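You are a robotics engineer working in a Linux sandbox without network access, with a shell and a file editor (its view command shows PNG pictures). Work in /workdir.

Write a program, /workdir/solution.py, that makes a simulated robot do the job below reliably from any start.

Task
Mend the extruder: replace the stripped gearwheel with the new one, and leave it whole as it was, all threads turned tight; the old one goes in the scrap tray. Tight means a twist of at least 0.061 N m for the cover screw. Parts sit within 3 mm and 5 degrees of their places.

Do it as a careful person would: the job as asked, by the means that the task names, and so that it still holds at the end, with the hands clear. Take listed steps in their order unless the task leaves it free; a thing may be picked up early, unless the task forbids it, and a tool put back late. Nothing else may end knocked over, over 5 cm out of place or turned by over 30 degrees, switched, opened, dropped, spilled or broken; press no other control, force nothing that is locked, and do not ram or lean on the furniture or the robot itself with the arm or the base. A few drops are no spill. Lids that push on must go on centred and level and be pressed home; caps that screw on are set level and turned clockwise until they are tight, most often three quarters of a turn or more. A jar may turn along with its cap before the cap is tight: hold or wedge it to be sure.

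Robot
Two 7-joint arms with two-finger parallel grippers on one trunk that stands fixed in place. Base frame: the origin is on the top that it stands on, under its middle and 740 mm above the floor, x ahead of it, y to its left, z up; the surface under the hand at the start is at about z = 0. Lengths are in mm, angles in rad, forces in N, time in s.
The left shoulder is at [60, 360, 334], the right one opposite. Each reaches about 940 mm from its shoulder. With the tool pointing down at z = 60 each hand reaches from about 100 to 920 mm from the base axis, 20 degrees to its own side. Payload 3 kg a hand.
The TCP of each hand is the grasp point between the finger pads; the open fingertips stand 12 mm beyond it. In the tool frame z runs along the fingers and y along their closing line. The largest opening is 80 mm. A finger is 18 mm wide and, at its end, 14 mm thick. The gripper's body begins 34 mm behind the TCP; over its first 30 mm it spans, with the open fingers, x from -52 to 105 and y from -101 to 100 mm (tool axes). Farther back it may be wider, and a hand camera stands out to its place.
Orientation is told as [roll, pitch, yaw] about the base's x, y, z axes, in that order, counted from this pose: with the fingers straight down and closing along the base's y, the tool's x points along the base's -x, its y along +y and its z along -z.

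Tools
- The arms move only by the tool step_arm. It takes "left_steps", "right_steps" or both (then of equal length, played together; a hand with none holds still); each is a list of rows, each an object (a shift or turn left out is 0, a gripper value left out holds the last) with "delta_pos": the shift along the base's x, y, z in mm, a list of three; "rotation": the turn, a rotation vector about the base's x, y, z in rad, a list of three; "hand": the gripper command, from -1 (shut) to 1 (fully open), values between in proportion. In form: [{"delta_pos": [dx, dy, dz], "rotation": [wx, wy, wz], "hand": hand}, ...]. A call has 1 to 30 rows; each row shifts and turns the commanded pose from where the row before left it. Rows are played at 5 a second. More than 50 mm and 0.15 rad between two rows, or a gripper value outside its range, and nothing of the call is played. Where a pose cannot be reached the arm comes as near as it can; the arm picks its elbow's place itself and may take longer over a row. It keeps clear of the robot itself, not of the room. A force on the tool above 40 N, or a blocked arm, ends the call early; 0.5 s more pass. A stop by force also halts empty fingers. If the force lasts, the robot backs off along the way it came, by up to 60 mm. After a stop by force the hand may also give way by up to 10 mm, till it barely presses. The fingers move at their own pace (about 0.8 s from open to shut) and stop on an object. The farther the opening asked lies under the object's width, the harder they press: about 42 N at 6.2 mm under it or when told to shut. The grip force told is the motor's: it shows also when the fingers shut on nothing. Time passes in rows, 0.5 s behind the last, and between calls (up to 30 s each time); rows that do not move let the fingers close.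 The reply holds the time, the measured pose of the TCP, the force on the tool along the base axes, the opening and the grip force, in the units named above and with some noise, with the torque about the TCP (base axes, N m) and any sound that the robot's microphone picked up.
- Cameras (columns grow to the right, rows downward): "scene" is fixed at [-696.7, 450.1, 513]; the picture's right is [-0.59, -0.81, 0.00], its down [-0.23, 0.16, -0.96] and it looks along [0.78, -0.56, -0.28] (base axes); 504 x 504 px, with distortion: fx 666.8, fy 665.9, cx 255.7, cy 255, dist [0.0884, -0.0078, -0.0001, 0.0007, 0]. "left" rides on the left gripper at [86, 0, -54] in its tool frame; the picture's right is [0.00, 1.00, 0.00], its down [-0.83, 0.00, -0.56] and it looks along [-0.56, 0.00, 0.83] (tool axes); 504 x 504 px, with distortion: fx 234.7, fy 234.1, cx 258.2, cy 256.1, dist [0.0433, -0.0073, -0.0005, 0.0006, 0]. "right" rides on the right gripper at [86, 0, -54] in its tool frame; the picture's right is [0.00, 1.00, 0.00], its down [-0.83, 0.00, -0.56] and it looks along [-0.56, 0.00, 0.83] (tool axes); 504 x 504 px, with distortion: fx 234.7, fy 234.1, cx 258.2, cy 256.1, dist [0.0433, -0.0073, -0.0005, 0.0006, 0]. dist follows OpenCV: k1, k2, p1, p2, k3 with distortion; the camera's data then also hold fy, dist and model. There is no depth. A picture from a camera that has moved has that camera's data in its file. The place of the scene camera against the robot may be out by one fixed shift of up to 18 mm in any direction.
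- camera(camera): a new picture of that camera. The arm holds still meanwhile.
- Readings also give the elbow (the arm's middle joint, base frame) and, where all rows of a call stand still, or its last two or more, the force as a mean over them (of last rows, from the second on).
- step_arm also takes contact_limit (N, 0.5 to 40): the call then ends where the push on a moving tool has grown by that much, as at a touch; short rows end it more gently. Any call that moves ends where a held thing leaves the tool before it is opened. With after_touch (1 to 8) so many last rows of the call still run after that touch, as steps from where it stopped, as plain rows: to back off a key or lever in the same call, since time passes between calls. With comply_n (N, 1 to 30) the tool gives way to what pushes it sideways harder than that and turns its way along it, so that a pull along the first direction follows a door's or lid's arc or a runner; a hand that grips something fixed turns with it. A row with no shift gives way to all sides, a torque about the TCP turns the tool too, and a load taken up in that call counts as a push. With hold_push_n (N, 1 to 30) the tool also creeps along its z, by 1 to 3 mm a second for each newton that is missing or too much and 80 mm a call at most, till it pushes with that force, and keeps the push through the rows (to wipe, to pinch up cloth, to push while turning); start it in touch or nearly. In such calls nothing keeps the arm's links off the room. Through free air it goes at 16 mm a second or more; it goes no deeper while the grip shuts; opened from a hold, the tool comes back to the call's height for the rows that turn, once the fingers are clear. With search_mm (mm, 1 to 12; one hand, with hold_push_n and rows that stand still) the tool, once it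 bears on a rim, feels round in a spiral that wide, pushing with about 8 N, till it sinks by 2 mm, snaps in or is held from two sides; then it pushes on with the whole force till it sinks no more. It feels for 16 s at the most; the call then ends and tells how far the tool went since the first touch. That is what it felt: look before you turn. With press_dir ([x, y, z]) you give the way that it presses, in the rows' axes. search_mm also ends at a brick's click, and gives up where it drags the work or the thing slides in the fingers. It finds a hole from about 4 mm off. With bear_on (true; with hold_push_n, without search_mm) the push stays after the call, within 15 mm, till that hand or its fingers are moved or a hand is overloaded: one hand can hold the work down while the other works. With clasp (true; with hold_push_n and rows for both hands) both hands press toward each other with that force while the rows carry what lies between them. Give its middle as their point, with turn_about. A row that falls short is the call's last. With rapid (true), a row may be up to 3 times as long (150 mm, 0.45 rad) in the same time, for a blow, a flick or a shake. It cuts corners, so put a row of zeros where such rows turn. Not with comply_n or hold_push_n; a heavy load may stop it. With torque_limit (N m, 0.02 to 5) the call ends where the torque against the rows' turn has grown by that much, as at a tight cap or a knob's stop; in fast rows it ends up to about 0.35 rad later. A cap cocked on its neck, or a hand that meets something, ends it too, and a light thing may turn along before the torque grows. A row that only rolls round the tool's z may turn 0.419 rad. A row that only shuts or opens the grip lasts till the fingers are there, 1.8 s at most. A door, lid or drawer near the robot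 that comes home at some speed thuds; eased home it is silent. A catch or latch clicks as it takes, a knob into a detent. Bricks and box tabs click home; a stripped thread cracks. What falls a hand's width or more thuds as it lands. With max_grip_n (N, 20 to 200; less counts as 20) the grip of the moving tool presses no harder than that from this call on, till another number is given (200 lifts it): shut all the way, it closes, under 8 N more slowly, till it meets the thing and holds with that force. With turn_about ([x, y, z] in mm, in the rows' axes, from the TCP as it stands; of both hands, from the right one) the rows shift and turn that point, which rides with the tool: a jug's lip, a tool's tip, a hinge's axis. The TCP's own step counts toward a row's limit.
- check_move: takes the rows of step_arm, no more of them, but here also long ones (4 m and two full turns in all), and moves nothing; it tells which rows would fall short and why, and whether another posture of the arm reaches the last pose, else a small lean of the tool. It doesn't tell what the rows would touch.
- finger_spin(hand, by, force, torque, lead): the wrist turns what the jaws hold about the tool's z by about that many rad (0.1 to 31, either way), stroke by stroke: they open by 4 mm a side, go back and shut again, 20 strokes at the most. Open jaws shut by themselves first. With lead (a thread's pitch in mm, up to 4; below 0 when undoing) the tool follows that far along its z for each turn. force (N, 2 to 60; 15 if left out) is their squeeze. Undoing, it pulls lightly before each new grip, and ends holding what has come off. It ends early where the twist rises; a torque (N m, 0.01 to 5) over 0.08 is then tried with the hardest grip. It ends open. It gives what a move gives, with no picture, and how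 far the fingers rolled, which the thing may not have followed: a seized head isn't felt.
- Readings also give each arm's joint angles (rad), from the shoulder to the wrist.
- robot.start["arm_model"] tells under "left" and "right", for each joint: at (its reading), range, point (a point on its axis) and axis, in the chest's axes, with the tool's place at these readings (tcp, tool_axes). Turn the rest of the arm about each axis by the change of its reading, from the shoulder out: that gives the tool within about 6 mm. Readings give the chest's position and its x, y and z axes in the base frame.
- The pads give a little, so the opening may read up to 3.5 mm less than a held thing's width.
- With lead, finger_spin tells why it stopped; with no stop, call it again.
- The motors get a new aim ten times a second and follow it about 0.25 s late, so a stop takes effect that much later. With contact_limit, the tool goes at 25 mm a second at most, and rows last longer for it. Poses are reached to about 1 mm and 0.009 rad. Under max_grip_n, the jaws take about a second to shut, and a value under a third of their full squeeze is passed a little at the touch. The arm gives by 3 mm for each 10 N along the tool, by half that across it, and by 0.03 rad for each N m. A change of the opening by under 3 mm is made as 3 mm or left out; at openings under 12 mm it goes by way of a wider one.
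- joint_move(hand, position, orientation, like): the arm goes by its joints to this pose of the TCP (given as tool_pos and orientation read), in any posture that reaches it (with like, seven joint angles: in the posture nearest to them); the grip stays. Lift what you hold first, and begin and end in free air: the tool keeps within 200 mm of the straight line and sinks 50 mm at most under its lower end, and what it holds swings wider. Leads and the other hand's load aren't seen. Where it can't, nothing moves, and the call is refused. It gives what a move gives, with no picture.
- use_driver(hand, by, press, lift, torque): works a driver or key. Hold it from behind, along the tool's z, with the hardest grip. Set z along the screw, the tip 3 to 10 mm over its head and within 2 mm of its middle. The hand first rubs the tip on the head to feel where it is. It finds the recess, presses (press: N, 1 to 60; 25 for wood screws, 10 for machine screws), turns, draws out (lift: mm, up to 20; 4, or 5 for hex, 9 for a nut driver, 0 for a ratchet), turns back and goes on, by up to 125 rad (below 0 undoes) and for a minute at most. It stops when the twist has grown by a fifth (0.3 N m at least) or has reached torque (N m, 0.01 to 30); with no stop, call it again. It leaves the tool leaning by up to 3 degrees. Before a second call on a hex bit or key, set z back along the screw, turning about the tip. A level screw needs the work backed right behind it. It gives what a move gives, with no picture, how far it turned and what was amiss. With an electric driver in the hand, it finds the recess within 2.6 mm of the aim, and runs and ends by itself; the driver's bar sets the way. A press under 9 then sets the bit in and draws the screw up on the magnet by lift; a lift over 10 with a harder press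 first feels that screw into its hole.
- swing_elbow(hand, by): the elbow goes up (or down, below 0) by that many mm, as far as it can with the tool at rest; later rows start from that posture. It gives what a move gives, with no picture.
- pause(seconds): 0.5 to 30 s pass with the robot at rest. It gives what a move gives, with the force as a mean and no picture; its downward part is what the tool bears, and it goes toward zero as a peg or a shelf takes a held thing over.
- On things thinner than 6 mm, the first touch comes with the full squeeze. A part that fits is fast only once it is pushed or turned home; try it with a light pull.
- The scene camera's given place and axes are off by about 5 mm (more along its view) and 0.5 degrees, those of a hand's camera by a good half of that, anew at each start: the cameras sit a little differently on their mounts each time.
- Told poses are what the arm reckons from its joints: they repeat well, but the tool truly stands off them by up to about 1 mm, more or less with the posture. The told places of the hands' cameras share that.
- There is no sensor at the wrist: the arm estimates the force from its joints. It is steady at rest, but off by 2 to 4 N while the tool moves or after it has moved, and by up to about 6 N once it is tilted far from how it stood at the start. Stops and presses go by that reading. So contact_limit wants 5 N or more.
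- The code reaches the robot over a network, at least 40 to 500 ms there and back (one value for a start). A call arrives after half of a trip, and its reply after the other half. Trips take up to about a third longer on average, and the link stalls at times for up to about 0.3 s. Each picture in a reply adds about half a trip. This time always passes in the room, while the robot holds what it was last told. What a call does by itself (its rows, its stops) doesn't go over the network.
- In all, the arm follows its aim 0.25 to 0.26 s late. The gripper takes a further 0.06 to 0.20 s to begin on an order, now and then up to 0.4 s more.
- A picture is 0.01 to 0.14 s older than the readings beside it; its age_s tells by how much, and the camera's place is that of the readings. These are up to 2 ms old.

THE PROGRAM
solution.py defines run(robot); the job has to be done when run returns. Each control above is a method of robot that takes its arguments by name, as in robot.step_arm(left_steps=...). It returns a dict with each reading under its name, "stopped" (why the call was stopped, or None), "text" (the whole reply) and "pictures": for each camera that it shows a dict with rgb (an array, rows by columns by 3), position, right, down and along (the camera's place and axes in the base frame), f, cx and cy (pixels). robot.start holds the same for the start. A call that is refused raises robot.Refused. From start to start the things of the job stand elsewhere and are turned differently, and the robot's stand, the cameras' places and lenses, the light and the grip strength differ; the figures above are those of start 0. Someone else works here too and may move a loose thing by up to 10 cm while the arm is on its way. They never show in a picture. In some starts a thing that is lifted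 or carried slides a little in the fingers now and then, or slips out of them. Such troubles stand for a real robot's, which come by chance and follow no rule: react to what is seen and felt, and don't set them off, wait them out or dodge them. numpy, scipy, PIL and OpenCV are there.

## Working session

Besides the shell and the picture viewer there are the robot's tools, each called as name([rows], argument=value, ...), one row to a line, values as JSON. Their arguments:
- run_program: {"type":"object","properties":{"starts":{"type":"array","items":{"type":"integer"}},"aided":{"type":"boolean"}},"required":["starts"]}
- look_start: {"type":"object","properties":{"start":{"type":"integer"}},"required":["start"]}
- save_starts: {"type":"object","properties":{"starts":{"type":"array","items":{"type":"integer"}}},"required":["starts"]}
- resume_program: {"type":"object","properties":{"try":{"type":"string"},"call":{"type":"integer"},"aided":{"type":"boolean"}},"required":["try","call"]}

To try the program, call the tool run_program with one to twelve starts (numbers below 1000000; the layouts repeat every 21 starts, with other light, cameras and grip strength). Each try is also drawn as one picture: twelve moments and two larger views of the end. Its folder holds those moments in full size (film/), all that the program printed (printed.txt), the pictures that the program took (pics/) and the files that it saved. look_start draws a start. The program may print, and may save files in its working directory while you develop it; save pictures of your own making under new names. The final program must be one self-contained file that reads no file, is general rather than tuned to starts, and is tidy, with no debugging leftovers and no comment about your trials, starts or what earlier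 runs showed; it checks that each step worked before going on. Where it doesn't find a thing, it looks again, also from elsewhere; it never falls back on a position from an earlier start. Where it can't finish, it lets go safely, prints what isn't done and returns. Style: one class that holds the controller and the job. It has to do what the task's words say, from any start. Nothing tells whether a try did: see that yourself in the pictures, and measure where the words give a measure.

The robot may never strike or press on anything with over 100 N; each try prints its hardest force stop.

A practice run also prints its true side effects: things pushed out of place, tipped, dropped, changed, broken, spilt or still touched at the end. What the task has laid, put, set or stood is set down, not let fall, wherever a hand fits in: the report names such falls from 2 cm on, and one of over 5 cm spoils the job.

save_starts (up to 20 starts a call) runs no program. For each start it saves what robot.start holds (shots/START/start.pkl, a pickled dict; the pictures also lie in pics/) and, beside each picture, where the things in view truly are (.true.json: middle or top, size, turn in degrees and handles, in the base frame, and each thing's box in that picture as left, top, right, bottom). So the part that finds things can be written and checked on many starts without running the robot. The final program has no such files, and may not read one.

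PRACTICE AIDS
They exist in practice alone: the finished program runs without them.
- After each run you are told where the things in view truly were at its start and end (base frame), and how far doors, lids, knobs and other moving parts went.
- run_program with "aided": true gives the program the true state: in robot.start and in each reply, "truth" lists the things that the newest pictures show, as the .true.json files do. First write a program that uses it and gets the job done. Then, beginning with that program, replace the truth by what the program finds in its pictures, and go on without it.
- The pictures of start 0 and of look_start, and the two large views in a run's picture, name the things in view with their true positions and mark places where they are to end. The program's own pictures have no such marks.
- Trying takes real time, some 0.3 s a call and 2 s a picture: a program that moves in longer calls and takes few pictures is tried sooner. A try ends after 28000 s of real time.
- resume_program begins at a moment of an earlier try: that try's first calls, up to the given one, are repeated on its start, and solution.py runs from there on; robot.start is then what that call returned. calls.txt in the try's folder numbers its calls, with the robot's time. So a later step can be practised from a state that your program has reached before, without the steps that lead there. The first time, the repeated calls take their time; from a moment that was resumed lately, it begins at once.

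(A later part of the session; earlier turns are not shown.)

run_program(starts=[2,1,21], aided=true)

```text
start 2: the program ran to its end; ended at 183 s after 958 calls; force stops 0; side effects: none; picture: runs/029_start2/film.png
truly, at the start (base frame, mm): gearwheel middle [339.0, -247.0, 16.0], turned 176.0 degrees; extruder cover middle [253.0, -405.0, 70.0], turned -90.0 degrees; cover screw middle [253.0, -378.0, 75.0], turned -90.0 degrees; cover screw middle [253.0, -432.0, 75.0], turned -90.0 degrees; stripped gearwheel middle [253.0, -410.0, 62.0], turned -90.0 degrees; scrap top [248.0, -255.0, 4.0], turned -90.0 degrees; extruder leaflet middle [475.0, -424.0, 133.0], turned -92.0 degrees; red hex driver middle [204.0, -612.0, 78.0], turned -70.0 degrees; extruder body middle [253.0, -405.0, 37.0], turned -90.0 degrees; blue hex driver middle [363.0, -110.0, 83.0], turned -90.0 degrees; print head leaflet middle [532.0, 135.0, 133.0], turned -90.0 degrees; tool stand middle [157.0, -580.0, 23.0], turned -70.0 degrees; scrap tray middle [248.0, -255.0, 13.0], turned -90.0 degrees; front cowl middle [346.0, 5.0, 15.0], turned -90.0 degrees; purple knob middle [225.0, -751.0, 10.0], turned -75.0 degrees
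truly, at the end (base frame, mm): gearwheel middle [339.0, -247.0, 16.0], turned 176.0 degrees; extruder cover middle [253.0, -405.0, 70.0], turned -90.0 degrees; cover screw middle [253.0, -378.0, 75.0], turned -90.0 degrees; cover screw middle [253.0, -432.0, 75.0], turned -90.0 degrees; stripped gearwheel middle [253.0, -410.0, 62.0], turned -90.0 degrees; scrap top [248.0, -255.0, 4.0], turned -90.0 degrees; blue hex driver middle [363.0, -110.0, 83.0], turned -90.0 degrees; fan grille middle [258.0, -95.0, 16.0], turned -90.0 degrees; front cowl middle [346.0, 5.0, 15.0], turned -90.0 degrees; scrap tray middle [248.0, -255.0, 13.0], turned -90.0 degrees; print head board middle [308.0, 135.0, 26.0], turned -90.0 degrees; brown mailer front wall middle [5.0, -960.0, 2.0], turned to 0.0 degrees (shut 90.0, open 0.0); brown mailer middle [95.0, -960.0, 2.0], turned -90.0 degrees; print head leaflet middle [532.0, 135.0, 133.0], turned -90.0 degrees; brown mailer right front ear middle [6.0, -1082.0, 2.0], turned to -0.0 degrees (shut 90.0, open 0.0); brown mailer right outer wall middle [95.0, -1088.0, 2.0], turned to 0.0 degrees (shut 90.0, open 0.0)
truly, parts that move: brown mailer left inner wall turns from 90 (shut) to 0 (open) degrees: 0 at the start, 0 to 0 on the way, 0 at the end; brown mailer front wall turns from 90 (shut) to 0 (open) degrees: 0 at the start, 0 to 0 on the way, 0 at the end; brown mailer right front ear turns from 90 (shut) to 0 (open) degrees: -0 at the start, -0 to -0 on the way, -0 at the end; brown mailer right outer wall turns from 90 (shut) to 0 (open) degrees: 0 at the start, 0 to 0 on the way, 0 at the end

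start 1: the program ran to its end; ended at 158 s after 107 calls; force stops 0; side effects: none; picture: runs/029_start1/film.png
truly, at the start (base frame, mm): gearwheel middle [337.0, -282.0, 16.0], turned -37.0 degrees; extruder cover middle [253.0, -155.0, 70.0], turned -90.0 degrees; cover screw middle [253.0, -128.0, 75.0], turned -90.0 degrees; cover screw middle [253.0, -182.0, 75.0], turned -90.0 degrees; stripped gearwheel middle [253.0, -160.0, 62.0], turned -90.0 degrees; red hex driver middle [237.0, -366.0, 78.0], turned -105.0 degrees; extruder leaflet middle [476.0, -183.0, 133.0], turned -88.0 degrees; purple knob middle [225.0, -501.0, 10.0], turned -75.0 degrees; tool stand middle [217.0, -313.0, 23.0], turned -105.0 degrees; brown mailer left lid wing middle [276.0, -602.0, 2.0], turned to 0.0 degrees (shut 90.0, open 0.0); brown mailer left back ear middle [184.0, -588.0, 2.0], turned to 0.0 degrees (shut 90.0, open 0.0); extruder body middle [253.0, -155.0, 37.0], turned -90.0 degrees; brown mailer left outer wall middle [95.0, -582.0, 2.0], turned to 0.0 degrees (shut 90.0, open 0.0); mailer leaflet middle [554.0, -710.0, 133.0], turned -90.0 degrees; brown mailer tuck flap middle [360.0, -710.0, 2.0], turned to -0.0 degrees (shut 90.0, open 0.0); brown mailer lid middle [275.0, -710.0, 2.0], turned to -0.0 degrees (shut 90.0, open 0.0)
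truly, at the end (base frame, mm): gearwheel middle [337.0, -282.0, 16.0], turned -37.0 degrees; extruder cover middle [253.0, -155.0, 70.0], turned -90.0 degrees; cover screw middle [253.0, -128.0, 75.0], turned -119.0 degrees; cover screw middle [254.0, -182.0, 75.0], turned -90.0 degrees; stripped gearwheel middle [254.0, -160.0, 62.0], turned -90.0 degrees; scrap top [248.0, -5.0, 4.0], turned -90.0 degrees; extruder body middle [253.0, -155.0, 37.0], turned -90.0 degrees; scrap tray middle [248.0, -5.0, 13.0], turned -90.0 degrees; tool stand middle [217.0, -313.0, 23.0], turned -105.0 degrees; extruder leaflet middle [476.0, -183.0, 133.0], turned -88.0 degrees; red hex driver middle [237.0, -366.0, 78.0], turned -105.0 degrees; fan grille middle [258.0, 155.0, 16.0], turned -90.0 degrees; purple knob middle [225.0, -501.0, 10.0], turned -75.0 degrees; front cowl middle [345.0, 255.0, 15.0], turned -90.0 degrees; brown mailer left inner wall middle [95.0, -518.0, 2.0], turned to 0.0 degrees (shut 90.0, open 0.0)
truly, parts that move: brown mailer left lid wing turns from 90 (shut) to 0 (open) degrees: 0 at the start, 0 to 0 on the way, 0 at the end; brown mailer left back ear turns from 90 (shut) to 0 (open) degrees: 0 at the start, 0 to 0 on the way, 0 at the end; brown mailer left outer wall turns from 90 (shut) to 0 (open) degrees: 0 at the start, 0 to 0 on the way, 0 at the end; brown mailer tuck flap turns from 90 (shut) to 0 (open) degrees: -0 at the start, -0 to -0 on the way, -0 at the end; brown mailer lid turns from 90 (shut) to 0 (open) degrees: -0 at the start, -0 to -0 on the way, -0 at the end; brown mailer left inner wall turns from 90 (shut) to 0 (open) degrees: 0 at the start, 0 to 0 on the way, 0 at the end; brown mailer left wall top turns from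 90 (shut) to 0 (open) degrees: 0 at the start, 0 to 0 on the way, 0 at the end

start 21: the program ran to its end; ended at 158 s after 107 calls; force stops 0; side effects: none; picture: runs/029_start21/film.png
truly, at the start (base frame, mm): gearwheel middle [137.0, -228.0, 16.0], turned -177.0 degrees; extruder cover middle [253.0, -305.0, 70.0], turned -90.0 degrees; cover screw middle [253.0, -332.0, 75.0], turned -90.0 degrees; stripped gearwheel middle [253.0, -310.0, 62.0], turned -90.0 degrees; scrap top [248.0, -155.0, 4.0], turned -90.0 degrees; blue hex driver middle [363.0, -10.0, 83.0], turned -90.0 degrees; extruder leaflet middle [467.0, -303.0, 133.0], turned -84.0 degrees; purple knob middle [225.0, -651.0, 10.0], turned -75.0 degrees; tool stand middle [163.0, -477.0, 23.0], turned -78.0 degrees; brown mailer left lid wing middle [276.0, -752.0, 2.0], turned to 0.0 degrees (shut 90.0, open 0.0); extruder body middle [253.0, -305.0, 37.0], turned -90.0 degrees; print head leaflet middle [532.0, 235.0, 133.0], turned -90.0 degrees; brown mailer left back ear middle [185.0, -738.0, 2.0], turned to 0.0 degrees (shut 90.0, open 0.0); mailer leaflet middle [554.0, -860.0, 133.0], turned -90.0 degrees; brown mailer left inner wall middle [95.0, -668.0, 2.0], turned to 0.0 degrees (shut 90.0, open 0.0); front cowl middle [345.0, 105.0, 15.0], turned -90.0 degrees
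truly, at the end (base frame, mm): gearwheel middle [137.0, -228.0, 16.0], turned -177.0 degrees; extruder cover middle [253.0, -305.0, 70.0], turned -90.0 degrees; cover screw middle [253.0, -278.0, 75.0], turned -127.0 degrees; cover screw middle [253.0, -332.0, 75.0], turned -90.0 degrees; stripped gearwheel middle [253.0, -310.0, 62.0], turned -90.0 degrees; scrap top [248.0, -155.0, 4.0], turned -90.0 degrees; extruder body middle [253.0, -305.0, 37.0], turned -90.0 degrees; scrap tray middle [248.0, -155.0, 13.0], turned -90.0 degrees; extruder leaflet middle [467.0, -303.0, 133.0], turned -84.0 degrees; tool stand middle [163.0, -477.0, 23.0], turned -78.0 degrees; blue hex driver middle [363.0, -10.0, 83.0], turned -90.0 degrees; fan grille middle [258.0, 5.0, 16.0], turned -90.0 degrees; cowl screw middle [253.0, 79.0, 17.0], turned -90.0 degrees; purple knob middle [225.0, -651.0, 10.0], turned -75.0 degrees; front cowl middle [345.0, 105.0, 15.0], turned -90.0 degrees; cowl screw middle [253.0, 121.0, 17.0], turned -90.0 degrees
truly, parts that move: brown mailer left lid wing turns from 90 (shut) to 0 (open) degrees: 0 at the start, 0 to 0 on the way, 0 at the end; brown mailer left back ear turns from 90 (shut) to 0 (open) degrees: 0 at the start, 0 to 0 on the way, 0 at the end; brown mailer left inner wall turns from 90 (shut) to 0 (open) degrees: 0 at the start, 0 to 0 on the way, 0 at the end; brown mailer left wall top turns from 90 (shut) to 0 (open) degrees: 0 at the start, 0 to 0 on the way, 0 at the end
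```

```bash
cd /workdir && grep -E "^[-0-9.]+ -?[0-9]+ [0-9]+ " runs/029_start2/log.txt; grep joint_move runs/029_start2/log.txt | tail -5; for s in 1 21; do sed -n '/> turn_screw/,$p' runs/029_start$s/log.txt | sed -E 's/^ *//; s/pic[0-9]+ call.*w=[0-9.]+//; s/(new|cov|old|bod|tra|drv)\[[^ ]*//g' | cut -c1-130 | sed 's/.*stopped.*/  STOP/' | tr '\n' ' ' | sed 's/stroke/\nstroke/g; s/  */ /g'; echo; done
```

```text
0.4 0 0 AAAAAAAAAAAAAAAAAAAAAAAAAAAAAA mmmmmmmmmmmmmmmmmmmmmmmmmmmmmm
0.4 0 16 AAAAAAAAAAAAAAAAAAAAAAAAAAAAAA m.......................m...mm
0.4 0 30 xx.............xxx.....xxx..AA mm..............m......mmm..mm
0.4 20 30 .............................A m...........................mm
0.4 -20 30 xxxx.........AAAAAA..xxAAAAAAA mmmmmmmmmmmmmmmmmmmmmmmmmmmmmm
0.4 30 10 xxxxxxxxxxxxxxxxxxxxxxxxxxxxxA mmmmmmmmmmmmmmmmmmmmmmmmmmmmmm
0.0 0 0 AAAAAAAAAAAAAAAAAAAAAAAAAAAAAA mmmmmmmmmmmmmmmmmmmmmmmmmmmmmm
0.0 0 16 AAAAAAAAAAAAAAAAAAAAAAAAAAAAAA m.......................m...mm
0.0 0 30 xx.............AAA.....xxx.AAA mm..............m......mmm..mm
0.0 20 30 .............................A m...........................mm
0.0 -20 30 AAAAAAAAAAAAAAAAAAAAAAAAAAAAAA mmmmmmmmmmmmmmmmmmmmmmmmmmmmmm
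0.0 30 10 xxxxxxxxxxxxxxxxxxxxxxxxxxxxxA mmmmmmmmmmmmmmmmmmmmmmmmmmmmmm
0.8 0 0 AAAAAAAAAAAAAAAAAAAAAAAAAAAAAA mmmmmmmmmmmmmmmmmmmmmmmmmmmmmm
0.8 0 16 AAAAAAAAAAAAAAAAAAAAAAAAAAAAAA mmmmmmmmmmmmmmmmmmmmmmmmmmmmmm
0.8 0 30 AAAAAAAAAAAAAAAAAAAAAAAAAAAAAA mmmmmmmmmmmmmmmmmmmmmmmmmmmmmm
0.8 20 30 ...........................AAA m...........................mm
0.8 -20 30 AAAAAAAAAAAAAAAAAAAAAAAAAAAAAA mmmmmmmmmmmmmmmmmmmmmmmmmmmmmm
0.8 30 10 AAAAAAAAAAAAAAAAAAAAAAAAAAAAAA mmmmmmmmmmmmmmmmmmmmmmmmmmmmmm
-0.4 0 0 AAAAAAAAAAAAAAAAAAAAAAAAAAAAAA mmmmmmmmmmmmmmmmmmmmmmmmmmmmmm
-0.4 0 16 AAAAAAAAAAAAAAAAAAAAAAAAAAAAAA mmmmmmmmmmmmmmmmmmmmmmmmmmmmmm
-0.4 0 30 AAAAAAAAAAAAAAAAAAAAAAAAAAAAAA mmmmmmmmmmmmmmmmmmmmmmmmmmmmmm
-0.4 20 30 AAAAAAAAAAAAAAAAAAAAAAAAAAAAAA m...........................mm
-0.4 -20 30 AAAAAAAAAAAAAAAAAAAAAAAAAAAAAA mmmmmmmmmmmmmmmmmmmmmmmmmmmmmm
-0.4 30 10 AAAAAAAAAAAAAAAAAAAAAAAAAAAAAA mmmmmmmmmmmmmmmmmmmmmmmmmmmmmm
1.2 0 0 AAAAAAAAAAAAAAAAAAAAAAAAAAAAAA mmmmmmmmmmmmmmmmmmmmmmmmmmmmmm
1.2 0 16 AAAAAAAAAAAAAAAAAAAAAAAAAAAAAA mmmmmmmmmmmmmmmmmmmmmmmmmmmmmm
1.2 0 30 AAAAAAAAAAAAAAAAAAAAAAAAAAAAAA mmmmmmmmmmmmmmmmmmmmmmmmmmmmmm
1.2 20 30 AAAAAAAAAAAAAAAAAAAAAAAAAAAAAA mmmmmmmmmmmmmmmmmmmmmmmmmmmmmm
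1.2 -20 30 AAAAAAAAAAAAAAAAAAAAAAAAAAAAAA mmmmmmmmmmmmmmmmmmmmmmmmmmmmmm
1.2 30 10 AAAAAAAAAAAAAAAAAAAAAAAAAAAAAA mmmmmmmmmmmmmmmmmmmmmmmmmmmmmm
    joint_move t=68.7 [0.36, -0.332, -1.906]
    joint_move t=91.5 [-0.01, -0.316, -1.55]
    joint_move t=114.7 [0.784, -0.298, -2.354]
    joint_move t=138.4 [-0.396, -0.298, -1.176]
    joint_move t=162.5 [1.093, -0.312, -2.644]
> turn_screw call 27 t=37.2 (0 2) fit = (<[253.1,-155.6,78.3] [0.0,0.0,-90.0]> [0.82]) lower ([253.1,-128.58,92.3,-4.75,0.0]) = 0.10 [7.0 -0.03][7.0 -0.03][7.0 -0.02]
stroke 0.07 52 turned 2.996999999999978 [0.13, 0.06, -0.13] 33.0 [7.3 -0.13] scr[253,-128,77]y103t0 STOP 
stroke 0.07 52 turned 0.41999999999997817 [-0.19, 0.14, -0.09] 33.0 [7.3 -0.09] scr[253,-128,77]y79t0 STOP 
stroke 0.07 26 turned 0.492999999999978 [-0.21, 0.16, 0.06] 32.6 [7.0 0.06] scr[253,-128,77]y50t0 
stroke 0.07 26 turned 3.0039999999999782 [-0.01, 0.2, 0.06] 33.1 [7.0 0.06] scr[253,-128,76]y-119t0 
stroke 0.07 26 turned 3.000999999999978 [0.02, 0.32, -0.03] 33.2 [6.3 -0.03] scr[253,-128,76]y75t0 
stroke 0.1 26 turned 2.996999999999978 [0.03, 0.11, -0.03] 33.2 [6.3 -0.03] scr[253,-128,75]y-103t0 STOP 
stroke 0.15 26 turned 0.21199999999997832 [-0.08, 0.1, 0.11] 32.9 [6.6 0.11] scr[253,-128,75]y-113t0 STOP 
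stroke 0.2 26 turned 2.3429999999999787 [-0.13, 0.03, 0.2] 33.0 [6.3 0.2] scr[253,-128,75]y-118t0 
stroke 0.3 26 turned 2.9999999999999782 [-0.05, 0.28, 0.02] 33.3 [6.6 0.02] scr[253,-128,75]y-119t0 STOP 
stroke 0.07 13 turned 0.16399999999997805 [-0.2, 0.41, 0.09] 32.5 [6.3 0.09] STOP 
stroke 0.12 13 turned 0.14099999999997814 [-0.18, 0.27, -0.03] 32.9 [6.3 -0.03] scr[254,-182,75]y-90t0 
> turn_screw call 27 t=38.3 (0 2) fit = (<[253.3,-304.9,78.3] [0.0,0.0,-89.9]> [0.69]) lower ([253.22,-277.94,92.3,-4.8,0.0]) = -0.40 [6.8 0.04][6.8 -0.09][6.8 -0.13]
stroke 0.07 52 turned 3.0009999999999786 [0.11, -0.01, -0.11] 43.9 [7.0 -0.11] scr[253,-278,77]y107t0 
stroke 0.07 52 turned 2.9989999999999783 [-0.02, -0.11, -0.07] 43.8 [6.8 -0.07] scr[253,-278,76]y-63t0 STOP 
stroke 0.07 26 turned 0.18399999999997874 [0.01, 0.05, -0.08] 43.8 [6.7 -0.08] scr[253,-278,76]y-73t0 STOP 
stroke 0.07 26 turned 0.7859999999999785 [0.14, -0.03, -0.07] 43.7 [6.8 -0.07] scr[253,-278,76]y-118t0 
stroke 0.07 26 turned 3.0019999999999785 [0.13, -0.03, -0.1] 43.9 [6.1 -0.1] scr[253,-278,76]y70t0 STOP 
stroke 0.1 26 turned 0.20599999999997864 [0.03, 0.04, -0.13] 43.9 [6.1 -0.13] scr[253,-278,76]y52t0 STOP 
stroke 0.15 26 turned 2.9459999999999784 [0.02, -0.13, -0.08] 43.4 [6.1 -0.08] scr[253,-278,75]y-107t0 STOP 
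stroke 0.2 26 turned 0.11699999999997857 [0.21, -0.01, -0.03] 43.7 [6.1 -0.03] scr[253,-278,75]y-121t0 
stroke 0.3 26 turned 3.0039999999999787 [0.0, -0.1, -0.11] 43.8 [6.5 -0.11] scr[253,-278,75]y-127t0 STOP 
stroke 0.07 13 turned 0.12799999999997863 [0.13, 0.09, -0.18] 44.1 [6.1 -0.18] STOP 
stroke 0.12 13 turned 0.23599999999997834 [0.17, -0.07, 0.02] 43.9 [6.1 0.02] 
```

```bash
cd /workdir && grep -l -i "finger_spin\|torque" runs/*/printed.txt runs/*/log.txt 2>/dev/null | head -20; cat e7.py | head -14; grep -h -i -E "^torque|finger_spin" runs/0[01]*/log.txt runs/0[012]*/printed.txt 2>/dev/null | cut -c1-330 | head -30
```

```text
runs/003_start6/printed.txt
runs/004_start6/printed.txt
runs/005_start6/printed.txt
runs/006_start6/printed.txt
runs/007_start6/printed.txt
runs/008_start21/printed.txt
runs/008_start23/printed.txt
runs/008_start24/printed.txt
runs/008_start26/printed.txt
runs/008_start28/printed.txt
runs/008_start30/printed.txt
runs/008_start34/printed.txt
runs/008_start35/printed.txt
runs/008_start36/printed.txt
runs/008_start37/printed.txt
runs/008_start38/printed.txt
runs/008_start40/printed.txt
runs/012_start27/printed.txt
runs/012_start48/printed.txt
runs/012_start6/printed.txt
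import time
def run(robot):
    x=X(robot); h='left'
    park(x)
    x.go(h,[280,-178,330],down())
    x.go(h,[253,-178,130],down(-1.0),hand=-0.5)
    x.go(h,[253,-178,91.5],down(-1.0),show=True); look(x)
    x.call('finger_spin',show=True,hand=h,by=-1.0,force=20,lead=-0.8); look(x)
    for T in [0.03,0.061,0.08,0.1,0.15,0.25]:
        x.call('finger_spin',show=True,hand=h,by=2.0,force=20,lead=0.8,torque=T); look(x)
>> finger_spin {'hand': 'left', 'by': -1.0, 'force': 20, 'lead': -0.8} 
>> finger_spin {'hand': 'left', 'by': 2.0, 'force': 20, 'lead': 0.8, 'torque': 0.03} 
>> finger_spin {'hand': 'left', 'by': 2.0, 'force': 20, 'lead': 0.8, 'torque': 0.061} 
>> finger_spin {'hand': 'left', 'by': 2.0, 'force': 20, 'lead': 0.8, 'torque': 0.08} 
>> finger_spin {'hand': 'left', 'by': 2.0, 'force': 20, 'lead': 0.8, 'torque': 0.1} 
>> finger_spin {'hand': 'left', 'by': 2.0, 'force': 20, 'lead': 0.8, 'torque': 0.15} 
>> finger_spin {'hand': 'left', 'by': 2.0, 'force': 20, 'lead': 0.8, 'torque': 0.25} 
>> finger_spin {'hand': 'left', 'by': 2.0, 'force': 60, 'lead': 0.8, 'torque': 0.2} 
>> finger_spin {'hand': 'left', 'by': 2.0, 'force': 60, 'lead': 0.8, 'torque': 0.2} 
>> finger_spin {'hand': 'left', 'by': 2.0, 'force': 60, 'lead': 0.8, 'torque': 0.2} 
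>> finger_spin {'hand': 'left', 'by': 2.0, 'force': 60, 'lead': 0.8, 'torque': 0.2} 
>> finger_spin {'hand': 'left', 'by': -6.28, 'force': 30, 'lead': -0.7} 
>> finger_spin {'hand': 'left', 'by': -31, 'force': 20, 'lead': -0.7} 
>> finger_spin {'hand': 'left', 'by': -31, 'force': 20, 'lead': -0.8} 
>> finger_spin {'hand': 'left', 'by': 31, 'force': 20, 'lead': 0.8, 'torque': 0.1} 
>> finger_spin {'hand': 'left', 'by': 31, 'force': 20, 'lead': 0.8, 'torque': 0.1} 
```

```bash
cd /workdir && for f in $(grep -l "finger_spin" runs/*/printed.txt); do echo "== $f"; grep -A3 -E "^>> finger_spin.*torque" $f | cut -c1-230 | head -16; done | head -60; grep -r -h -E "^torque " runs/*/printed.txt runs/*/*.txt | head
```

```text
== runs/005_start6/printed.txt
== runs/006_start6/printed.txt
== runs/007_start6/printed.txt
>> finger_spin {'hand': 'left', 'by': 31, 'force': 20, 'lead': 0.8, 'torque': 0.1} 
 t: 244.9 | tool_pos: [252.8, -174.8, 95.0] | orientation: [-0.009, -0.005, 1.01] | contact_force: [-0.8, 0.2, 0.7] | mean force: [-1.08, 0.65, 0.71] | torque: [-0.16, -0.05, 0.09] | gripper_width: 13.5 | grasp_force: 0.0 | finger
wall 128.95283842086792
   T gear [318, -357, 16] y18.0 t0 ; cove [253, -202, 70] y-89.0 t0 ; scre [253, -175, 77] y28.0 t0 ; scre [253, -229, 75] y-89.0 t0 ; old [253, -206, 62] y-89.0 t0 ; body [253, -202, 37] y-89.0 t0
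>> finger_spin {'hand': 'left', 'by': 31, 'force': 20, 'lead': 0.8, 'torque': 0.1} 
 t: 309.1 | tool_pos: [255.0, -167.4, 93.3] | orientation: [-0.002, 0.009, 2.906] | contact_force: [-1.9, 0.3, -0.4] | mean force: [-1.83, 0.36, -0.42] | torque: [-0.24, -0.1, -0.03] | gripper_width: 13.3 | grasp_force: 0.1 | fing
wall 254.7600178718567
   T gear [318, -357, 16] y18.0 t0 ; cove [254, -195, 70] y-91.0 t0 ; scre [255, -168, 75] y-99.0 t0 ; scre [254, -221, 75] y-91.0 t0 ; old [254, -199, 62] y-91.0 t0 ; body [254, -195, 37] y-91.0 t0
torque 0.03166666666666667 0.005527707983925667 0.027500000000000007 0.005951190357119041
torque 0.12249999999999998 0.005951190357119045 0.12833333333333333 0.005527707983925671
torque 0.10666666666666667 0.004714045207910314 0.11333333333333333 0.004714045207910314
torque -0.04666666666666667 0.009428090415820631 -0.02666666666666667 0.004714045207910316
torque -0.02666666666666667 0.012472191289246473 -0.01 0.0
torque 0.0033333333333333335 0.004714045207910317 -0.036666666666666674 0.004714045207910318
```

```bash
cd /workdir && grep -A1 -E "^>> finger_spin.*torque" runs/007_start6/printed.txt | grep "^ t:" | cut -c215-600; grep -l "'torque': 0.061" runs/*/*.txt; f=$(grep -l "'torque': 0.061" runs/*/printed.txt | head -1); grep -E "finger_spin|^ t:|scre" $f | sed -E 's/.*grasp_force: //; s/.*cove [^;]*; //; s/; old.*//' | cut -c1-260 | tail -24
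```

```text
ce: 0.0 | fingers rolled: 20.944 | strokes: 7
orce: 0.1 | fingers rolled: 14.434 | strokes: 7 | stopped: the twist at the wrist rose to the torque asked for
runs/010_start6/log.txt
```

```bash
cd /workdir && grep -E "finger_spin|^ t:|scre" runs/010_start6/log.txt | sed -E 's/.*torque: (\[[^]]*\]).*grasp_force: /\1 /; s/.*cove [^;]*; //; s/; old.*//' | cut -c1-200 | tail -21; for r in 011 012 013; do f=runs/${r}_start6/log.txt; [ -f $f ] && grep -h -E "^F " $f | cut -c1-200 | head -14; done
```

```text
>> finger_spin {'hand': 'left', 'by': -1.0, 'force': 20, 'lead': -0.8} 
[0.07, -0.04, 0.0] 0.0 | fingers rolled: -0.995 | strokes: 1
scre [253, -178, 76] y-31.0 t0 ; scre [253, -232, 75] y-90.0 t0 
>> finger_spin {'hand': 'left', 'by': 2.0, 'force': 20, 'lead': 0.8, 'torque': 0.03} 
[-0.12, -0.05, 0.0] 0.1 | fingers rolled: 0.75 | strokes: 2 | stopped: the twist at the wrist rose to the torque asked for
scre [253, -178, 75] y-95.0 t0 ; scre [253, -232, 75] y-90.0 t0 
>> finger_spin {'hand': 'left', 'by': 2.0, 'force': 20, 'lead': 0.8, 'torque': 0.061} 
[-0.03, 0.08, 0.03] 0.0 | fingers rolled: 1.466 | strokes: 2 | stopped: the twist at the wrist rose to the torque asked for
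scre [253, -178, 75] y-108.0 t0 ; scre [253, -232, 75] y-90.0 t0 
>> finger_spin {'hand': 'left', 'by': 2.0, 'force': 20, 'lead': 0.8, 'torque': 0.08} 
[-0.09, 0.15, -0.01] 0.0 | fingers rolled: 0.035 | strokes: 2 | stopped: the twist at the wrist rose to the torque asked for
scre [253, -178, 75] y-111.0 t0 ; scre [253, -232, 75] y-90.0 t0 
>> finger_spin {'hand': 'left', 'by': 2.0, 'force': 20, 'lead': 0.8, 'torque': 0.1} 
[-0.18, 0.06, 0.15] 0.0 | fingers rolled: 1.117 | strokes: 4 | stopped: the twist at the wrist rose to the torque asked for
scre [253, -178, 75] y-115.0 t0 ; scre [253, -232, 75] y-90.0 t0 
>> finger_spin {'hand': 'left', 'by': 2.0, 'force': 20, 'lead': 0.8, 'torque': 0.15} 
[0.09, -0.13, -0.04] 0.1 | fingers rolled: 2.007 | strokes: 2
scre [253, -177, 75] y-115.0 t0 ; scre [253, -231, 75] y-90.0 t0 
>> finger_spin {'hand': 'left', 'by': 2.0, 'force': 20, 'lead': 0.8, 'torque': 0.25} 
[-0.01, -0.06, -0.01] 0.0 | fingers rolled: 2.007 | strokes: 3
scre [253, -177, 75] y-116.0 t0 ; scre [253, -231, 75] y-90.0 t0 
F 20 a -0.1 w 6.8 26.2 before [-0.06] end 0.06 held [0.04, 0.05, 0.05]
F 20 a -0.1 w 6.8 27.5 before [0.05] end 0.02 held [0.04, 0.03, 0.03]
F 20 a -0.1 w 6.8 27.9 before [0.05] end -0.02 held [0.0, 0.01, 0.01]
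F 20 a -0.6 w 7.4 19.7 before [0.03] end -0.06 held [-0.05, -0.06, -0.05]
F 25 a -0.6 w 7.1 26.5 before [-0.06] end 0.06 held [0.05, 0.05, 0.06]
F 200 a -0.6 w 7.1 32.1 before [-0.05] end 0.05 held [0.06, 0.07, 0.07]
F 200 a 0.2 w 7.1 31.9 before [-0.02] end -0.03 held [-0.02, -0.02, -0.03]
F 200 a 0.2 w 7.1 31.9 before [-0.01] end 0.06 held [0.06, 0.06, 0.06]
```

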